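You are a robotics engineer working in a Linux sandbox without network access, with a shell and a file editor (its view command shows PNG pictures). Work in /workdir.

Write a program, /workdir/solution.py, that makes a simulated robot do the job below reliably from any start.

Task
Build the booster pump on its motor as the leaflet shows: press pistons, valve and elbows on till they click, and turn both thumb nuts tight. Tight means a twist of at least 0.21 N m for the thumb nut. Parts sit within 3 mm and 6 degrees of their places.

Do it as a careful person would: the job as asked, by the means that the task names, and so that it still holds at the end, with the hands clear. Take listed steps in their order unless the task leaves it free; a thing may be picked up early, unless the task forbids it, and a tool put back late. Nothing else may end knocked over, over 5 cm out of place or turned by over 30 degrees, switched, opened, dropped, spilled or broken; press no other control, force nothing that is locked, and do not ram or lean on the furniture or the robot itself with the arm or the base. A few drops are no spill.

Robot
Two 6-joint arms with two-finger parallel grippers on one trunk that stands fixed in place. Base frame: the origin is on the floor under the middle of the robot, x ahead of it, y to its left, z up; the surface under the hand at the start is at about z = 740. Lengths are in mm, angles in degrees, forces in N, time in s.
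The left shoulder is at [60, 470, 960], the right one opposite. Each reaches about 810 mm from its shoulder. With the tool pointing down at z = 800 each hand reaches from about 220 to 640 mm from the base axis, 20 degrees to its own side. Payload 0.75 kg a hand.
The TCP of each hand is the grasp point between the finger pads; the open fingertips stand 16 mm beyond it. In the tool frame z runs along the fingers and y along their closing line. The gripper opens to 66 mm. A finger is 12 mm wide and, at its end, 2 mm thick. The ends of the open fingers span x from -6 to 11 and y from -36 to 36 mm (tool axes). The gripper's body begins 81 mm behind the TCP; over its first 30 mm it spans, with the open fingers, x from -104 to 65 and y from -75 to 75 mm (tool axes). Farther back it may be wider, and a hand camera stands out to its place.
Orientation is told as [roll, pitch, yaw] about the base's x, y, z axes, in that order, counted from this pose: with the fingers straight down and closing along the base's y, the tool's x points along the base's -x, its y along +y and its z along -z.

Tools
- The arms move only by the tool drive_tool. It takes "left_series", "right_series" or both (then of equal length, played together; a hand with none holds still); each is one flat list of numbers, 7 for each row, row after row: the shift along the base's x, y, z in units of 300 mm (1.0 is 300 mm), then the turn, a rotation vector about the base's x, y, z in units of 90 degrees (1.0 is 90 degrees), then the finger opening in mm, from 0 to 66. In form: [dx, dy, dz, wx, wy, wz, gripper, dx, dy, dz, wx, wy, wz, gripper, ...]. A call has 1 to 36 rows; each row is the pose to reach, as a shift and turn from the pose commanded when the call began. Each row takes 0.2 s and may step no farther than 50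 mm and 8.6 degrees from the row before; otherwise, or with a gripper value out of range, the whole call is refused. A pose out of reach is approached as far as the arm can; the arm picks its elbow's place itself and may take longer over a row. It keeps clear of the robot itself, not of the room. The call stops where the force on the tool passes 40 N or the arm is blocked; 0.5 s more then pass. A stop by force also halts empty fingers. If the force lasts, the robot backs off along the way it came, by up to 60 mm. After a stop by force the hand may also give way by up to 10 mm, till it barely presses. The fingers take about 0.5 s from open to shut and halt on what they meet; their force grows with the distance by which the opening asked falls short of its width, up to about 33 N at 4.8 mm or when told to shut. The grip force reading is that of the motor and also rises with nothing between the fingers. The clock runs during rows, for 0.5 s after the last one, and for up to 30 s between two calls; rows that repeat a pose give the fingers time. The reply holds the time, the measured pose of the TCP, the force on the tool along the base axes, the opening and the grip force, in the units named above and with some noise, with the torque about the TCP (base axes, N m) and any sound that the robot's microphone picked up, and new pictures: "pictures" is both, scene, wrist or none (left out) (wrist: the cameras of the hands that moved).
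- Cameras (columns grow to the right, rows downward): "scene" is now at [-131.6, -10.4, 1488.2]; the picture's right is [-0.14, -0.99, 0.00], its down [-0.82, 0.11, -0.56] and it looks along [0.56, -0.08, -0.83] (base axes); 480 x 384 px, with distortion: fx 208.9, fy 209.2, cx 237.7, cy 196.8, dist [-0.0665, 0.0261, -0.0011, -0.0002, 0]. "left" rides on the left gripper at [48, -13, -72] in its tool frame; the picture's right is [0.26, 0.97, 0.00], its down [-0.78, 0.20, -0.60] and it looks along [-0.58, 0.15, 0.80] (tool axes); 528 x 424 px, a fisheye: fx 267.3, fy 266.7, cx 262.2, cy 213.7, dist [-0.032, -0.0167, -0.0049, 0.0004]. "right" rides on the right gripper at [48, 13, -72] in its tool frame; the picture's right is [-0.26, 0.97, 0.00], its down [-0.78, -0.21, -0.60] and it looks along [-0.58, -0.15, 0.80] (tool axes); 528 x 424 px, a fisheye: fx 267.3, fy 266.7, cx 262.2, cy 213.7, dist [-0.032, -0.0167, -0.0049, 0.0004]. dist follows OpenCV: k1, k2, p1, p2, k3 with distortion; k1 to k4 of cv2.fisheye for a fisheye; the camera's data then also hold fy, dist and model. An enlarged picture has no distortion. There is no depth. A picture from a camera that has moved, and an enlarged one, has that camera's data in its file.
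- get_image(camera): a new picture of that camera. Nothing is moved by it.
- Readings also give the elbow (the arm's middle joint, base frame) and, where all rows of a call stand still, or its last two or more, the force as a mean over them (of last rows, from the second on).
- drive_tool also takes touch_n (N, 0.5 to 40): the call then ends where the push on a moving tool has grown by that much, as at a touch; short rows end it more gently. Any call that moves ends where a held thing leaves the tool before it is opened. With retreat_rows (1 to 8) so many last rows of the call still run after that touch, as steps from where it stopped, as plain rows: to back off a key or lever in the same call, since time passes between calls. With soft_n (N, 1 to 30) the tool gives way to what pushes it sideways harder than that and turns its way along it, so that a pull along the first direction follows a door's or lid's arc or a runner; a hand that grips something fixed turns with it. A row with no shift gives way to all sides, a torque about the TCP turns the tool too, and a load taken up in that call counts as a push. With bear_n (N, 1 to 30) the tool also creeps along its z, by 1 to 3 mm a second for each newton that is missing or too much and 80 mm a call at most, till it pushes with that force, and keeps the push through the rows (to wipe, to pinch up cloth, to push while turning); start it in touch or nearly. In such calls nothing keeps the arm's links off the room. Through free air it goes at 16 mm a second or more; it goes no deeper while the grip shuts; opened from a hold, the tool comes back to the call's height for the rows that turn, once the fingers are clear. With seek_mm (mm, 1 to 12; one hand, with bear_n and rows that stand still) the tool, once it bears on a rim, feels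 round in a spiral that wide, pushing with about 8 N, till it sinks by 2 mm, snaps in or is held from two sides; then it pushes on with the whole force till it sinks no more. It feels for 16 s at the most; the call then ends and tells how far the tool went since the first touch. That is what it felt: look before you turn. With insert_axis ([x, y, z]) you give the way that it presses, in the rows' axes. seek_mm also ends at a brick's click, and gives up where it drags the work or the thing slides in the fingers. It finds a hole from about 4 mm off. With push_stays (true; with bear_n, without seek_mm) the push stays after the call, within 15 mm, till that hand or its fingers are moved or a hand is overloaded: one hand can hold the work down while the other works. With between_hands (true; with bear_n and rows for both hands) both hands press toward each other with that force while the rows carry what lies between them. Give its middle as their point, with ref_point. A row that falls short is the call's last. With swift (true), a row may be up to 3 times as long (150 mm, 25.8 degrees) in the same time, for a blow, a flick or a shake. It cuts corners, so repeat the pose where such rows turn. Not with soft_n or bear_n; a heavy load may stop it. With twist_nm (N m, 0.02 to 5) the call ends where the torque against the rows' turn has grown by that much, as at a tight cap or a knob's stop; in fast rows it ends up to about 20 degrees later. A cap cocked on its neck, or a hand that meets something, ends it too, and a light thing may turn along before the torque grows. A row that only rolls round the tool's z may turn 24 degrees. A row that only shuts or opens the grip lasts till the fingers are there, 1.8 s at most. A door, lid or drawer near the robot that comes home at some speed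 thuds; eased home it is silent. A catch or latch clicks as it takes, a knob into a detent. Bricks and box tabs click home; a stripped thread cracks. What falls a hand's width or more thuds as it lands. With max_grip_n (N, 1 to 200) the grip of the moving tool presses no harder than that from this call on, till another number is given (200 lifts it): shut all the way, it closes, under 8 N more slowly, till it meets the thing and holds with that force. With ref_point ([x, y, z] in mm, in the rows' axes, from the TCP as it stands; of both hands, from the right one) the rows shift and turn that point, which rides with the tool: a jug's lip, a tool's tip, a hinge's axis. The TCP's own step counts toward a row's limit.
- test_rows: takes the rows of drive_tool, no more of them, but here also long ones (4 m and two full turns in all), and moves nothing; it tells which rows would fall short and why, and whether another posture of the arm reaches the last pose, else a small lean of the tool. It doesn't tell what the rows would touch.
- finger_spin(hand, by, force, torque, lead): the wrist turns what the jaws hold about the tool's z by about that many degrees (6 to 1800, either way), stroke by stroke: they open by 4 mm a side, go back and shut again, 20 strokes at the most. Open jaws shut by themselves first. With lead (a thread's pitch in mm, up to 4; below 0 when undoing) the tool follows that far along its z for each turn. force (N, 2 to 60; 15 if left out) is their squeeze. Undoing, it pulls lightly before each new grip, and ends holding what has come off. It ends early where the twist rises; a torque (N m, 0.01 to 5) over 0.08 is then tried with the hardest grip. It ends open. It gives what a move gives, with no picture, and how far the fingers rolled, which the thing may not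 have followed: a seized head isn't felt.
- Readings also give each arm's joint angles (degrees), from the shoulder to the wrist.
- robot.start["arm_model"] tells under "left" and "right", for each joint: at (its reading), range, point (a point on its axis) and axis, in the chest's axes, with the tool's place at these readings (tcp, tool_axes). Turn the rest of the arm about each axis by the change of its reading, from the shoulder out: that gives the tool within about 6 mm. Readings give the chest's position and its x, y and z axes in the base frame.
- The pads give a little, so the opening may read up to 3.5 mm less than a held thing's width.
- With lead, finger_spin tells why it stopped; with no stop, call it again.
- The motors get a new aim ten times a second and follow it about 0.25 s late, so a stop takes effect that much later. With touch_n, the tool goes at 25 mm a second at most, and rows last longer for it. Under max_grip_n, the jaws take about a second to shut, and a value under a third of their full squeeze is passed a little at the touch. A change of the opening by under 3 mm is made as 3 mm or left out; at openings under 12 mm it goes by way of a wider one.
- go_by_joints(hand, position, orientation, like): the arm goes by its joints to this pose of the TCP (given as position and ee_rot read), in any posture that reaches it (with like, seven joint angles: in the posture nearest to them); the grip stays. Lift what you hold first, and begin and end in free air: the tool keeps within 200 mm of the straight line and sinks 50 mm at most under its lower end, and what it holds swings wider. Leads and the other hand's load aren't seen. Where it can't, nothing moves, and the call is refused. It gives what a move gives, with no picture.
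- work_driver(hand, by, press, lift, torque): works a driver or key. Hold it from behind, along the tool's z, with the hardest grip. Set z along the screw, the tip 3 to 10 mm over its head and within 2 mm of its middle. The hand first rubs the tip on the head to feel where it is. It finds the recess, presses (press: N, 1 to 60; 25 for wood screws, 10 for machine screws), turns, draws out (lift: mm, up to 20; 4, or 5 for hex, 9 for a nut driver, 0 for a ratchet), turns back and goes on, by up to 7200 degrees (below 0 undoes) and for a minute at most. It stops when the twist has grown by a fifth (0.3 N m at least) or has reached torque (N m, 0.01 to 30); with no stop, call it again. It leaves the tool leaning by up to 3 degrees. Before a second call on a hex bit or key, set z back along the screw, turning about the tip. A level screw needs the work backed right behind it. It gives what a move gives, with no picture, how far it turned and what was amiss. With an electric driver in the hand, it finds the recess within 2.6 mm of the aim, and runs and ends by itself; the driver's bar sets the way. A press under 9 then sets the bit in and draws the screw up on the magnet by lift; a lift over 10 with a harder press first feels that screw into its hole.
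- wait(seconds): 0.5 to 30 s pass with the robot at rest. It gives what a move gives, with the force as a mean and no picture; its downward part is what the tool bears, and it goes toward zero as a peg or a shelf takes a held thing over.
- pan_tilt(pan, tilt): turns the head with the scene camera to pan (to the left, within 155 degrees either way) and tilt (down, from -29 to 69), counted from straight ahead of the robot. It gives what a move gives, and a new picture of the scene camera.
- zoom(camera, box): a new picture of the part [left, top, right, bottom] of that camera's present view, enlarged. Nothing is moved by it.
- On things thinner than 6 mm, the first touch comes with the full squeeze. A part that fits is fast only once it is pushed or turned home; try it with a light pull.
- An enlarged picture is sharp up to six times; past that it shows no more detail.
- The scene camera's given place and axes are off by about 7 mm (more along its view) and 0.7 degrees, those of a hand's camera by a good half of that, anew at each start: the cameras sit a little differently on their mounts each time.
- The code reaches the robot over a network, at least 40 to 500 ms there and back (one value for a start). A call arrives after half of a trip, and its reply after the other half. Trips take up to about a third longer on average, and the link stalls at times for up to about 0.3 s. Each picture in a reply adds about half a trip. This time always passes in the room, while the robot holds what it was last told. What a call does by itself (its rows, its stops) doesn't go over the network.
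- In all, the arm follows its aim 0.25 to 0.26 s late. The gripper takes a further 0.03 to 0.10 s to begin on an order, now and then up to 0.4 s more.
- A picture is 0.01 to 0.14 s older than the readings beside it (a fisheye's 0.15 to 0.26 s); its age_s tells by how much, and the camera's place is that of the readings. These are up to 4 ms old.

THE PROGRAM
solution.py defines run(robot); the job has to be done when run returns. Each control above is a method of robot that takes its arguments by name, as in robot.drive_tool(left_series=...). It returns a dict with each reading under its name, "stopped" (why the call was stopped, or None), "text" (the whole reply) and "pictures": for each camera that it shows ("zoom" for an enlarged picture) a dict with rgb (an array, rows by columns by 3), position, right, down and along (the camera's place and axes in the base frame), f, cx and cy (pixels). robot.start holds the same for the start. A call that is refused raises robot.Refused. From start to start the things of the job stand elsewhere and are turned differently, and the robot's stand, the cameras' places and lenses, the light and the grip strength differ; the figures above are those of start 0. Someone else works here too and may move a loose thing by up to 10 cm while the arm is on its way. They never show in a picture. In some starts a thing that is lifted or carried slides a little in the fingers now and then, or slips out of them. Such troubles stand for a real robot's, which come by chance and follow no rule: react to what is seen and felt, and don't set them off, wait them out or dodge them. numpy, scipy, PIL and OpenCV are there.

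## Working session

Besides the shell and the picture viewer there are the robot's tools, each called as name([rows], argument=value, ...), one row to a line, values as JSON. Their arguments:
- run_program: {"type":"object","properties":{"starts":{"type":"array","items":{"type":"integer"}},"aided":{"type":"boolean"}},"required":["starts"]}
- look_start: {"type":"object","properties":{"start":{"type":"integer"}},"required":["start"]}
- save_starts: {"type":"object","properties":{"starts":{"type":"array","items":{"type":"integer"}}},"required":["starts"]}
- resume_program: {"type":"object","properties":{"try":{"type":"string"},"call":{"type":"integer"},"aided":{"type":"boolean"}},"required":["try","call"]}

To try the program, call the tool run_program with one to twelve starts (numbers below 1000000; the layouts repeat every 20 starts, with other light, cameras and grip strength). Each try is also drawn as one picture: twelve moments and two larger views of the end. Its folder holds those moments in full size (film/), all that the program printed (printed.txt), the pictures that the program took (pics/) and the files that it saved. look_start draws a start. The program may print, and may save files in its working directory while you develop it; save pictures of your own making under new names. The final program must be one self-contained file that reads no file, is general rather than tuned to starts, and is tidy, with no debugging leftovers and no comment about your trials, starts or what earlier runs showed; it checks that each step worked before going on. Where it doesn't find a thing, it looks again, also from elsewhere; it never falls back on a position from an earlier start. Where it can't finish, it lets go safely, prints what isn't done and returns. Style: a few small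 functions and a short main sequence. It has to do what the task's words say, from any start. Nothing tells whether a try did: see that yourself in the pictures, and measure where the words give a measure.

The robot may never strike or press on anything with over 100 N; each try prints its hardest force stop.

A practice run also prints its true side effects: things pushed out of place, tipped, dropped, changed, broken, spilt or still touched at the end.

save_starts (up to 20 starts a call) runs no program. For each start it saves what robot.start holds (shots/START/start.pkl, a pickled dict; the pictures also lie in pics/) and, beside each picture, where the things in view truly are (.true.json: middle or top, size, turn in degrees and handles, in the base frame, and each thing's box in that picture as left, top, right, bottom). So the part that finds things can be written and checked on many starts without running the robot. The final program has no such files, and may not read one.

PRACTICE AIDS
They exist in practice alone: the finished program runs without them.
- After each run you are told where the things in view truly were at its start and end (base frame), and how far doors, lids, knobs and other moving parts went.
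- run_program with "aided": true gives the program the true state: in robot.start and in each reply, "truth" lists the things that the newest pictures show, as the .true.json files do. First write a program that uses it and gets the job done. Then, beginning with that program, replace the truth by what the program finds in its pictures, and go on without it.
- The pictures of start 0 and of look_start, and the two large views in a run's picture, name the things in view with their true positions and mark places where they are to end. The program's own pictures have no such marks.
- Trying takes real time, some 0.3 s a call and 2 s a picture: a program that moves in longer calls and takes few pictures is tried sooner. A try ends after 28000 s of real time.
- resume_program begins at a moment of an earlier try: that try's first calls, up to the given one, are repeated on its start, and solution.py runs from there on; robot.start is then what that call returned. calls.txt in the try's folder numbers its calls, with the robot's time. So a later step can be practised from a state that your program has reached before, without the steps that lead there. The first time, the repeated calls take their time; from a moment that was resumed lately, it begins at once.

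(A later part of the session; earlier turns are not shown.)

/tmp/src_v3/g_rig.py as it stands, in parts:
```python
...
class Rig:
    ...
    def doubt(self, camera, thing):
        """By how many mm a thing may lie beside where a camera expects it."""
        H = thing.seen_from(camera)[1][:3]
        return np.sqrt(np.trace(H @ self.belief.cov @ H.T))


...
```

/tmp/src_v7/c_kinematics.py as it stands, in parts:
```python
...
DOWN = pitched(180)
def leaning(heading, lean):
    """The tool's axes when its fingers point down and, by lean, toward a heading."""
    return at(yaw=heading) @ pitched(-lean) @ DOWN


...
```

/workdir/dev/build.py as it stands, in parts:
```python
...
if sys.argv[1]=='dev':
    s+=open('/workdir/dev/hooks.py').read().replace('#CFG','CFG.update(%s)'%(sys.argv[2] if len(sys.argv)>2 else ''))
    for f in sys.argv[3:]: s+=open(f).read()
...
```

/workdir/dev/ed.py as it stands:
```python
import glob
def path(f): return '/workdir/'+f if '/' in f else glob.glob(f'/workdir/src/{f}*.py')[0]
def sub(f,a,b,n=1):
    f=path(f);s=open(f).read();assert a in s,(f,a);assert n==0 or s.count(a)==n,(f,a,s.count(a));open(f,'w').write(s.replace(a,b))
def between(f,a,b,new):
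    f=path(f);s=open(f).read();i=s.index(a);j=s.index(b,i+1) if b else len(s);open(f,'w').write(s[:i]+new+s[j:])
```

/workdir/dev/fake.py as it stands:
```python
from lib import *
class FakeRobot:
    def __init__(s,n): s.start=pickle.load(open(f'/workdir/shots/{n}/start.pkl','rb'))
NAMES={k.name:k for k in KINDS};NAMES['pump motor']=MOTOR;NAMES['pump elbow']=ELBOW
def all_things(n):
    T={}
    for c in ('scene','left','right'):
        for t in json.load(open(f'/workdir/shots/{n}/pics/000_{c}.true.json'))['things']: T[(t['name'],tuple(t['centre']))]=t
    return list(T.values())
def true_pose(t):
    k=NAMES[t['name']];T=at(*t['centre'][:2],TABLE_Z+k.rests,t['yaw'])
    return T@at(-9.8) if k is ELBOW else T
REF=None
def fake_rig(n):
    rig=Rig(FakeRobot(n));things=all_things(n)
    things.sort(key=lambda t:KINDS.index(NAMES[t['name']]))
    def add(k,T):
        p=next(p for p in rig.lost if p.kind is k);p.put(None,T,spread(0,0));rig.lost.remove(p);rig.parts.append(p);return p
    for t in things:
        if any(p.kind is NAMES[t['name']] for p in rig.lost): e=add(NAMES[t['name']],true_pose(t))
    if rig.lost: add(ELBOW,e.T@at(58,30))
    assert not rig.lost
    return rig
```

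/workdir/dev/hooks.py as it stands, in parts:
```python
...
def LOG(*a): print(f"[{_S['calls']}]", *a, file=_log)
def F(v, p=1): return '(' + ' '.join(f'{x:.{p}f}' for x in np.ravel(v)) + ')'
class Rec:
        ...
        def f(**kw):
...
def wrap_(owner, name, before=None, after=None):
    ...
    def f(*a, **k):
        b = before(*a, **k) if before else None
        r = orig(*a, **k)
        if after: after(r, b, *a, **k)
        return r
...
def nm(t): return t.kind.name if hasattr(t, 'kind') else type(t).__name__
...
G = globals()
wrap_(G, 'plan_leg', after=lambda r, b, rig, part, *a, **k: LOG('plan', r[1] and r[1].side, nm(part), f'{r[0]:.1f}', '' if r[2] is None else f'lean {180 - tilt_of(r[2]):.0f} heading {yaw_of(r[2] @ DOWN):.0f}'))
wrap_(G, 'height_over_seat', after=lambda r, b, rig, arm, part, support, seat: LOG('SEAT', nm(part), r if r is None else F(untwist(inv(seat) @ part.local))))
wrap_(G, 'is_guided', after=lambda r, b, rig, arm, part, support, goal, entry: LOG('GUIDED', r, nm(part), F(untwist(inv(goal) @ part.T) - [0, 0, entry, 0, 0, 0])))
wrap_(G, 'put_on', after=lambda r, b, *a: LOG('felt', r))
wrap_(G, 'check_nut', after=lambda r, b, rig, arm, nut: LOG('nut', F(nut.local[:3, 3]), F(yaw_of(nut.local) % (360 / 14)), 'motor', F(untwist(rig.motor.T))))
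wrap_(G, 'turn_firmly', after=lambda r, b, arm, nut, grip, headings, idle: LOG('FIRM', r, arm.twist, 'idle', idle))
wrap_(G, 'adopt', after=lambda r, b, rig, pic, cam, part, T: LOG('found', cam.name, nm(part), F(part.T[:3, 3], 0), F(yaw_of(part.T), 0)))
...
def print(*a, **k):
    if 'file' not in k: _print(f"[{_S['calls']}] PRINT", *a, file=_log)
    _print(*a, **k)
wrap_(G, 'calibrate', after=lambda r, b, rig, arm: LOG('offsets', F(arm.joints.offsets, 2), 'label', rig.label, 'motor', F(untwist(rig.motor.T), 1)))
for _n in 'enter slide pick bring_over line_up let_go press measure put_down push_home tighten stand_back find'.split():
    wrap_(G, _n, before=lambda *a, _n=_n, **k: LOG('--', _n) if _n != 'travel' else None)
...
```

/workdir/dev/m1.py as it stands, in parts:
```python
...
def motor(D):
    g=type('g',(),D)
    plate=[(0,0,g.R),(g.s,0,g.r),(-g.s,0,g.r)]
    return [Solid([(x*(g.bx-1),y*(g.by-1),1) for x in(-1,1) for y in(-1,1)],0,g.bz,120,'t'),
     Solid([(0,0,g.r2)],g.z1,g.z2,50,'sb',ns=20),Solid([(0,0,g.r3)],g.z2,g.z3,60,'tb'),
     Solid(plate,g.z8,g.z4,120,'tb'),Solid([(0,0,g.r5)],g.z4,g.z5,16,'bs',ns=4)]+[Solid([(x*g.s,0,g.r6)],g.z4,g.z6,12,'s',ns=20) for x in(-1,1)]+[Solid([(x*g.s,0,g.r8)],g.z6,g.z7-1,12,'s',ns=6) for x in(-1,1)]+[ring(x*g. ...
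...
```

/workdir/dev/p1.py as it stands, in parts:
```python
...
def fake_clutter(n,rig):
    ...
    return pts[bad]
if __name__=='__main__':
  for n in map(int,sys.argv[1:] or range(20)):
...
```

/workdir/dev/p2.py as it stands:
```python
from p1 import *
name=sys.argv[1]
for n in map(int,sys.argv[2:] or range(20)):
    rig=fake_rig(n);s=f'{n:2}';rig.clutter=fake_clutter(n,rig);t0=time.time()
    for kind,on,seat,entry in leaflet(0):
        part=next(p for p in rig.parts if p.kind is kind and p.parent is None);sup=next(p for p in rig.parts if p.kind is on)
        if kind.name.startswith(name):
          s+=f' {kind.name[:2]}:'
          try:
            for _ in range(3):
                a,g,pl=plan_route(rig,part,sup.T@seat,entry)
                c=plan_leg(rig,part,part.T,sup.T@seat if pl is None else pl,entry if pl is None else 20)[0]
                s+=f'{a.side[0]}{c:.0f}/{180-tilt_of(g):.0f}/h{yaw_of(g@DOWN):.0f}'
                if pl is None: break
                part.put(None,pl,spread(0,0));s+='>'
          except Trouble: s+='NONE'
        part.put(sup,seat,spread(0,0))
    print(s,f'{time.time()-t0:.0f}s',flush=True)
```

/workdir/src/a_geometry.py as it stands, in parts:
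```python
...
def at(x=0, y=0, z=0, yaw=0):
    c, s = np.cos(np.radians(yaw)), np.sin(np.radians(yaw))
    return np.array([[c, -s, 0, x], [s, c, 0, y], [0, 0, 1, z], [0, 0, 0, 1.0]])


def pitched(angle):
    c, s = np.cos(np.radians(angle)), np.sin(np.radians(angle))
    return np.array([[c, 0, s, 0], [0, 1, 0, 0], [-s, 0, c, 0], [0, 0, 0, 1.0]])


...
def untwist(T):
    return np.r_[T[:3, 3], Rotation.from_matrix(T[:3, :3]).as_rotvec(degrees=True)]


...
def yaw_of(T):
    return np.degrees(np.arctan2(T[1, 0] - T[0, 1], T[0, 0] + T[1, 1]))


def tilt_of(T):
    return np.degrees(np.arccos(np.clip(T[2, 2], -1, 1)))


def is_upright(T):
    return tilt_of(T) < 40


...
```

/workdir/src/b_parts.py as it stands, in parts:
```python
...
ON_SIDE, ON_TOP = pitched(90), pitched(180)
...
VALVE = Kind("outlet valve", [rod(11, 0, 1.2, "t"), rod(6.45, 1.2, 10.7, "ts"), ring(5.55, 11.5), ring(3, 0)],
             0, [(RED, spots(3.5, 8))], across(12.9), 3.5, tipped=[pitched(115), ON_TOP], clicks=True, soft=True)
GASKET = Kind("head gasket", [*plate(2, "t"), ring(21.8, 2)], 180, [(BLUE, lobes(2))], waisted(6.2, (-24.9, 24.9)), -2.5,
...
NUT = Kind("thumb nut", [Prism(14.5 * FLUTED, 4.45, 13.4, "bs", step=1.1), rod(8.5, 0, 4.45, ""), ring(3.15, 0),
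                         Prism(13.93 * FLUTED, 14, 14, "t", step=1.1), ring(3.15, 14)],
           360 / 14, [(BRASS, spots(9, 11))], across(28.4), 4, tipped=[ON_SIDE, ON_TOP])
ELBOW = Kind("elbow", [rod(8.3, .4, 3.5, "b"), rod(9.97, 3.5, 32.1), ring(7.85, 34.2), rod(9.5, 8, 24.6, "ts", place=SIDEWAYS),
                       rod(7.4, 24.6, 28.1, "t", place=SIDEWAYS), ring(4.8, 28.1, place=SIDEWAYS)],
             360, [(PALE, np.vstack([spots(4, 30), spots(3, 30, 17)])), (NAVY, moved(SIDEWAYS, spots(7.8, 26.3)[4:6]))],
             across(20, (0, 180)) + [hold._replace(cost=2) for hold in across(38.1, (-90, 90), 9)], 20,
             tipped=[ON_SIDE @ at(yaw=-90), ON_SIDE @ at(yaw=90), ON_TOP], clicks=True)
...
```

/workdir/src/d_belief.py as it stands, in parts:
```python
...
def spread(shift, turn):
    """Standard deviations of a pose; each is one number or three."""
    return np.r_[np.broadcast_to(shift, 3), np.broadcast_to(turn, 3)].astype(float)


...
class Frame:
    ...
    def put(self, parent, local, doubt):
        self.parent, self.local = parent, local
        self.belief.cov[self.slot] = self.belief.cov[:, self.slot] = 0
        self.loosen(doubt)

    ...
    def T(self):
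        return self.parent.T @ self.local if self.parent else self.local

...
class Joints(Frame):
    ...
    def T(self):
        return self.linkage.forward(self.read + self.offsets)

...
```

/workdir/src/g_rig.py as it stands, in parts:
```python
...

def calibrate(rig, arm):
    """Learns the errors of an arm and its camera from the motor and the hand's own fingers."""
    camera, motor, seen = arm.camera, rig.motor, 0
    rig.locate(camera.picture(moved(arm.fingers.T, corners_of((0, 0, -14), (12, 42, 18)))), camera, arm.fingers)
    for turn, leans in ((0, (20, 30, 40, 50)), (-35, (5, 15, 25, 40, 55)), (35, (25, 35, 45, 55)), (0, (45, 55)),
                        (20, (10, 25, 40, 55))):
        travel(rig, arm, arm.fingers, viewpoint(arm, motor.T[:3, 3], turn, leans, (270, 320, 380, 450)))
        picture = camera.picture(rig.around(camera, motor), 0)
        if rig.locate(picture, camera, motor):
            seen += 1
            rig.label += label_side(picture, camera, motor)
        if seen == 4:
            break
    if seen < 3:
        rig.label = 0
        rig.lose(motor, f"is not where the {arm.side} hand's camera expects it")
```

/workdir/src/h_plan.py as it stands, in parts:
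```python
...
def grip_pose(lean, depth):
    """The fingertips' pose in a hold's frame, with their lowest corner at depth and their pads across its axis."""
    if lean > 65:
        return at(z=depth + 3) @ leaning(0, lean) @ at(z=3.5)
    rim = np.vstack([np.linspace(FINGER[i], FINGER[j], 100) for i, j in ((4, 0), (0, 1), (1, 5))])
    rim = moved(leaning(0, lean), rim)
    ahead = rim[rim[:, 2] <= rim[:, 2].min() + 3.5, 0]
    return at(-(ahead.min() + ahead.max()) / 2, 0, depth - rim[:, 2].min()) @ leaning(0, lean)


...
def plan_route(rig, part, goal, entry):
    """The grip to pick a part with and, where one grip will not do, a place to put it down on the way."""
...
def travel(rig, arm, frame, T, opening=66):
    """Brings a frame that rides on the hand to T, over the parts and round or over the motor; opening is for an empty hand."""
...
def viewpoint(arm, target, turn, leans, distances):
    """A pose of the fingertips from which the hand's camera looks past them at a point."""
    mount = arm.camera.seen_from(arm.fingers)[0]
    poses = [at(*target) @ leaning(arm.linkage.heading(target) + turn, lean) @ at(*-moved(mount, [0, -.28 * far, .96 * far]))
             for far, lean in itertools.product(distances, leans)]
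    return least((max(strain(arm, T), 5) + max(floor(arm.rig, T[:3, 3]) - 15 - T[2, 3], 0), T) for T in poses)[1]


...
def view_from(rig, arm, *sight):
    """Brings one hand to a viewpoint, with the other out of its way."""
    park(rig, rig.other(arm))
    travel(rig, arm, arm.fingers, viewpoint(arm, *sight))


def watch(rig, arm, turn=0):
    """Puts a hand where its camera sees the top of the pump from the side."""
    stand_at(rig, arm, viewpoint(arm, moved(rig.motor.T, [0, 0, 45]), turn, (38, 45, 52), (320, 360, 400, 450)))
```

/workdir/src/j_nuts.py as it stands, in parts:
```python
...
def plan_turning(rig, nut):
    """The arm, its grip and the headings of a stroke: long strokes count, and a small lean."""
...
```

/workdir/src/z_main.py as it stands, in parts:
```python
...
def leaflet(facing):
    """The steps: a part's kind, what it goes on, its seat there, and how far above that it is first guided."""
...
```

```bash
cd /workdir; cat > /tmp/e3.py <<'E'
from ed import *
sub('h','return at(z=depth + 3) @ leaning(0, lean) @ at(z=3.5)','return at(z=depth) @ leaning(0, lean) @ at(z=3)')
sub('b','tipped=[pitched(115), ON_TOP]','tipped=[pitched(115)]')
sub('g','''        travel(rig, arm, arm.fingers, viewpoint(arm, motor.T[:3, 3], turn, leans, (270, 320, 380, 450)))''','''        view_from(rig, arm, motor.T[:3, 3], turn, leans, (270, 320, 380, 450))''')
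sub('z','''        calibrate(rig, arm)
        watch(rig, arm)
''','''        calibrate(rig, arm)
''')
sub('dev/fake.py','k.rests','k.stands')
between('dev/hooks.py',"wrap_(G, 'plan_leg'","wrap_(G, 'is_guided'","""wrap_(G, 'plan_route', before=lambda *a: time.time(), after=lambda r, b, rig, part, *a, **k: LOG('plan', r[0].arm.side, nm(part), f'w{r[0].width} lean {180 - tilt_of(r[0].T):.0f} heading {yaw_of(r[0].T @ DOWN):.0f} world lean {180 - tilt_of(part.T @ r[0].T):.0f}', '' if r[1] is None else f'via {F(r[1][:3, 3], 0)} tilt {tilt_of(r[1]):.0f}', f'{time.time() - b:.0f}s'))
wrap_(G, 'height_over_seat', after=lambda r, b, rig, arm, part, support, seat, about: LOG('SEAT', nm(part), about, r if r is None else F(untwist(inv(seat) @ part.local))))
wrap_(G, 'examine', after=lambda r, b, rig, part, spot: LOG('EXAMINE', r, nm(part), F(spot, 0), F(part.T[:3, 3]), f'tilt {tilt_of(part.T):.0f}'))
wrap_(G, 'search', after=lambda r, b, pic, cam, kind, att, level, place, extent, doubt: doubt[3] > 2 and LOG('  search', f'p{pic.number}', kind.name, f'tilt {tilt_of(att):.0f}', *(f'{s:.2f}/{f.share:.2f}{F((cam @ f.T)[:3, 3], 0)}' for s, f in sorted(r, key=lambda e: -e[0])[:2])))
wrap_(G, 'turn_lightly', after=lambda r, b, *a: r and LOG('DRAG'))
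""")
sub('dev/hooks.py',"lambda r, b, arm, nut, grip, headings, idle: LOG('FIRM', r, arm.twist, 'idle', idle)","lambda r, b, arm, nut, grip, headings: LOG('FIRM', r, arm.twist)")
sub('dev/hooks.py',"stand_back find'","stand_back find recover'")
between('dev/p1.py',"if __name__",None,'''def route(rig,part,goal,entry):
    s=''
    try:
        for _ in range(5):
            g,pl=plan_route(rig,part,goal,entry)
            s+=f'{g.arm.side[0]}{180-tilt_of(g.T):.0f}'+(f'w{g.width:.0f}' if part.kind is ELBOW else '')
            if pl is None: break
            part.put(None,pl,spread(0,0));s+='>' if is_upright(pl) else '~'
    except Trouble: s+='NONE'
    return s
if __name__=='__main__':
  names=sys.argv[1].split(',')
  for n in map(int,sys.argv[2:] or range(20)):
    rig=fake_rig(n);s=f'{n:2}';rig.clutter=fake_clutter(n,rig);t0=time.time()
    for kind,on,seat,entry in leaflet(0):
        part=next(p for p in rig.parts if p.kind is kind and p.parent is None);sup=next(p for p in rig.parts if p.kind is on)
        do=any(kind.name.startswith(x) for x in names)
        if do: s+=f' {kind.name[:2]}:'+route(rig,part,sup.T@seat,entry)
        part.put(sup,seat,spread(0,0))
        if kind is NUT and do:
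            arm,g,h=plan_turning(rig,part);s+=f'[{arm.side[0]}{np.ptp(h):.0f}/{180-tilt_of(g):.0f}]'
    print(s,f'{time.time()-t0:.0f}s',flush=True)
''')
E
dev/py /tmp/e3.py; rm dev/p2.py; (dev/py p1.py "" 0 1 2 3 4 5 6 7 8 9 > /tmp/pa.txt 2>&1 & dev/py p1.py "" 10 11 12 13 14 15 16 17 18 19 > /tmp/pb.txt 2>&1; wait); cat /tmp/pa.txt /tmp/pb.txt
```

```text
 0 ca:r20 wo:r15 dr:l15 di:l10 pi:r10 pi:r30 pi:r10 pi:r20 va:l10 ou:r10 he:l10 pu:r20 th:r15[l300/0] th:r15[r135/25] el:r10w38 el:r20w38 20s
 1 ca:r35 wo:r20 dr:l10 di:l10 pi:r20 pi:r15 pi:r30 pi:r20 va:l10 ou:r15 he:l10 pu:r45 th:r20[l120/30] th:r20[l300/0] el:r25w38 el:r20w38 18s
 2 ca:r5 wo:r5 dr:l40 di:r35 pi:r0 pi:r0 pi:r5 pi:r10 va:l45 ou:r5 he:l30 pu:r10 th:r0[r300/0] th:r15[r150/25] el:r5w20 el:r15w20 18s
 3 ca:r35 wo:r25 dr:l15 di:l15 pi:r25 pi:r35 pi:r25 pi:r25 va:l15 ou:r25 he:l15 pu:r40 th:r25[l300/0] th:r35[l120/35] el:r25w38 el:r40w38 16s
 4 ca:r15 wo:r15 dr:l35 di:l35 pi:r15 pi:r15 pi:r20 pi:r10 va:l35 ou:r15 he:l30 pu:r20 th:r10[r165/10] th:r25[r120/35] el:r30w20 el:r20w20 15s
 5 ca:r30 wo:r30 dr:l40 di:l30 pi:r30 pi:r35 pi:r35 pi:r30 va:l40 ou:r35 he:l35 pu:r35 th:r25[r120/35] th:r45[l105/35] el:r45w20 el:r40w20 11s
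 6 ca:r35 wo:r35 dr:l40 di:l45 pi:r20 pi:r30 pi:r20 pi:r20 va:l40 ou:r20 he:l45 pu:r35>l40 th:r25[r120/35] th:r25[r105/30] el:r20w38 el:r30w38 15s
 7 ca:r25 wo:r25 dr:l25 di:l20 pi:r25 pi:r35 pi:r25 pi:r20 va:l25 ou:r25 he:l20 pu:r30 th:r40[l135/25] th:r20[r135/30] el:r30w20 el:r35w20 14s
 8 ca:r0 wo:r0 dr:l30 di:r30 pi:r5 pi:r5 pi:r0 pi:r0 va:l30 ou:r0 he:l25 pu:r0 th:r0[r300/0] th:r0[r300/0] el:r5w20 el:r0w20 23s
 9 ca:r5 wo:r10 dr:l40 di:l20 pi:r10 pi:r20 pi:r5 pi:r5 va:l40 ou:r10 he:l25 pu:r15 th:r25[l120/30] th:r0[r300/0] el:r15w20 el:r15w20 17s
10 ca:r10 wo:r10 dr:l0>r15 di:l20 pi:r15 pi:r15 pi:r10 pi:r10 va:l0>r15 ou:r10 he:l20 pu:r15 th:r25[r120/35] th:r5[r300/0] el:r20w20 el:r15w20 29s
11 ca:r0 wo:r0 dr:l10 di:l10 pi:r0 pi:r0 pi:r0 pi:r0 va:l15 ou:r0 he:l10 pu:r0 th:r0[r300/0] th:r10[r165/5] el:r0w20 el:r5w20 24s
12 ca:r15 wo:r15 dr:l0>r20 di:l45 pi:r15 pi:r15 pi:r20 pi:r20 va:l0>r20 ou:r20 he:l0>r25 pu:r20 th:r10[r150/10] th:r30[r105/40] el:r20w20 el:r25w20 27s
13 ca:r5 wo:r0 dr:l40 di:r35 pi:r0 pi:r0 pi:r5 pi:r5 va:l45 ou:r5 he:l35 pu:r5 th:r0[r300/0] th:r10[r150/10] el:r5w20 el:r20w20 18s
14 ca:r25 wo:r20 dr:l15 di:l15 pi:r15 pi:r30 pi:r25 pi:r25 va:l15 ou:r15 he:l15 pu:r30 th:r20[l300/0] th:r15[r135/25] el:r15w38 el:r20w38 17s
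15 ca:r25 wo:r25 dr:l10>r35 di:l40 pi:r30 pi:r30 pi:r25 pi:r40 va:l10>r35 ou:r30 he:l15>r30 pu:r30 th:r45[r75/45] th:r20[r135/35] el:r35w20 el:r30w20 25s
16 ca:r25 wo:r25 dr:l40 di:l35 pi:r25 pi:r25 pi:r25 pi:r25 va:l35 ou:r25 he:l35 pu:r30 th:r20[r135/30] th:r35[l120/45] el:r45w20 el:r35w20 12s
17 ca:r5 wo:r5 dr:l10>r15 di:r35 pi:r5 pi:r5 pi:r10 pi:r5 va:l10>r15 ou:r10 he:l15>r5 pu:r15 th:r5[r300/0] th:r15[r135/25] el:r25w20 el:r15w20 28s
18 ca:r0 wo:r0 dr:l0>r5 di:r35 pi:r0 pi:r0 pi:r0 pi:r10 va:l45 ou:r0 he:l25 pu:r5 th:r0[r300/0] th:r10[r150/15] el:r5w20 el:r10w20 24s
19 ca:r5 wo:r5 dr:l10>r15 di:r30 pi:r5 pi:r30 pi:r5 pi:r5 va:l10>r15 ou:r10 he:l10>r5 pu:r15 th:r15[r150/25] th:r10[r300/0] el:r15w20 el:r15w38 27s
```

```bash
cd /workdir; ls; wc -l src/*.py; ls dev; ls runs | tail -20
```

```text
dev
pics
runs
shots
solution.py
src
start0
  204 src/a_geometry.py
  126 src/b_parts.py
   54 src/c_kinematics.py
  132 src/d_belief.py
  219 src/e_vision.py
  192 src/f_robot.py
  202 src/g_rig.py
  160 src/h_plan.py
  275 src/i_skills.py
  116 src/j_nuts.py
   62 src/z_main.py
 1742 total
an1.py
b1.py
base0.py
base1.py
build.py
cal0.npy
e1.py
e2.py
e2a.py
e3.py
e3a.py
e4.py
e4a.py
ed.py
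el1.py
el2.py
en.sh
f1.py
f2.py
fake.py
fits4.pkl
hooks.py
j1.py
j2.py
k1.py
k2.py
k3.py
kin0.py
lg.sh
lib.py
m1.py
m2.py
m3.py
m4.py
m5.py
m6.py
m7.py
mont.py
motorD.pkl
p1.py
py
s2.sh
sl.sh
t1.py
t2.py
t3.py
t4.py
v1.py
v2.py
vis0.py
x0.py
x1.py
033_start0
034_start0
035_start0
036_start0
036_start12
036_start5
036_start8
037_start20
037_start26
037_start29
037_start32
038_start0
039_start21
039_start35
039_start46
039_start52
040_start63
040_start66
040_start72
040_start79
```

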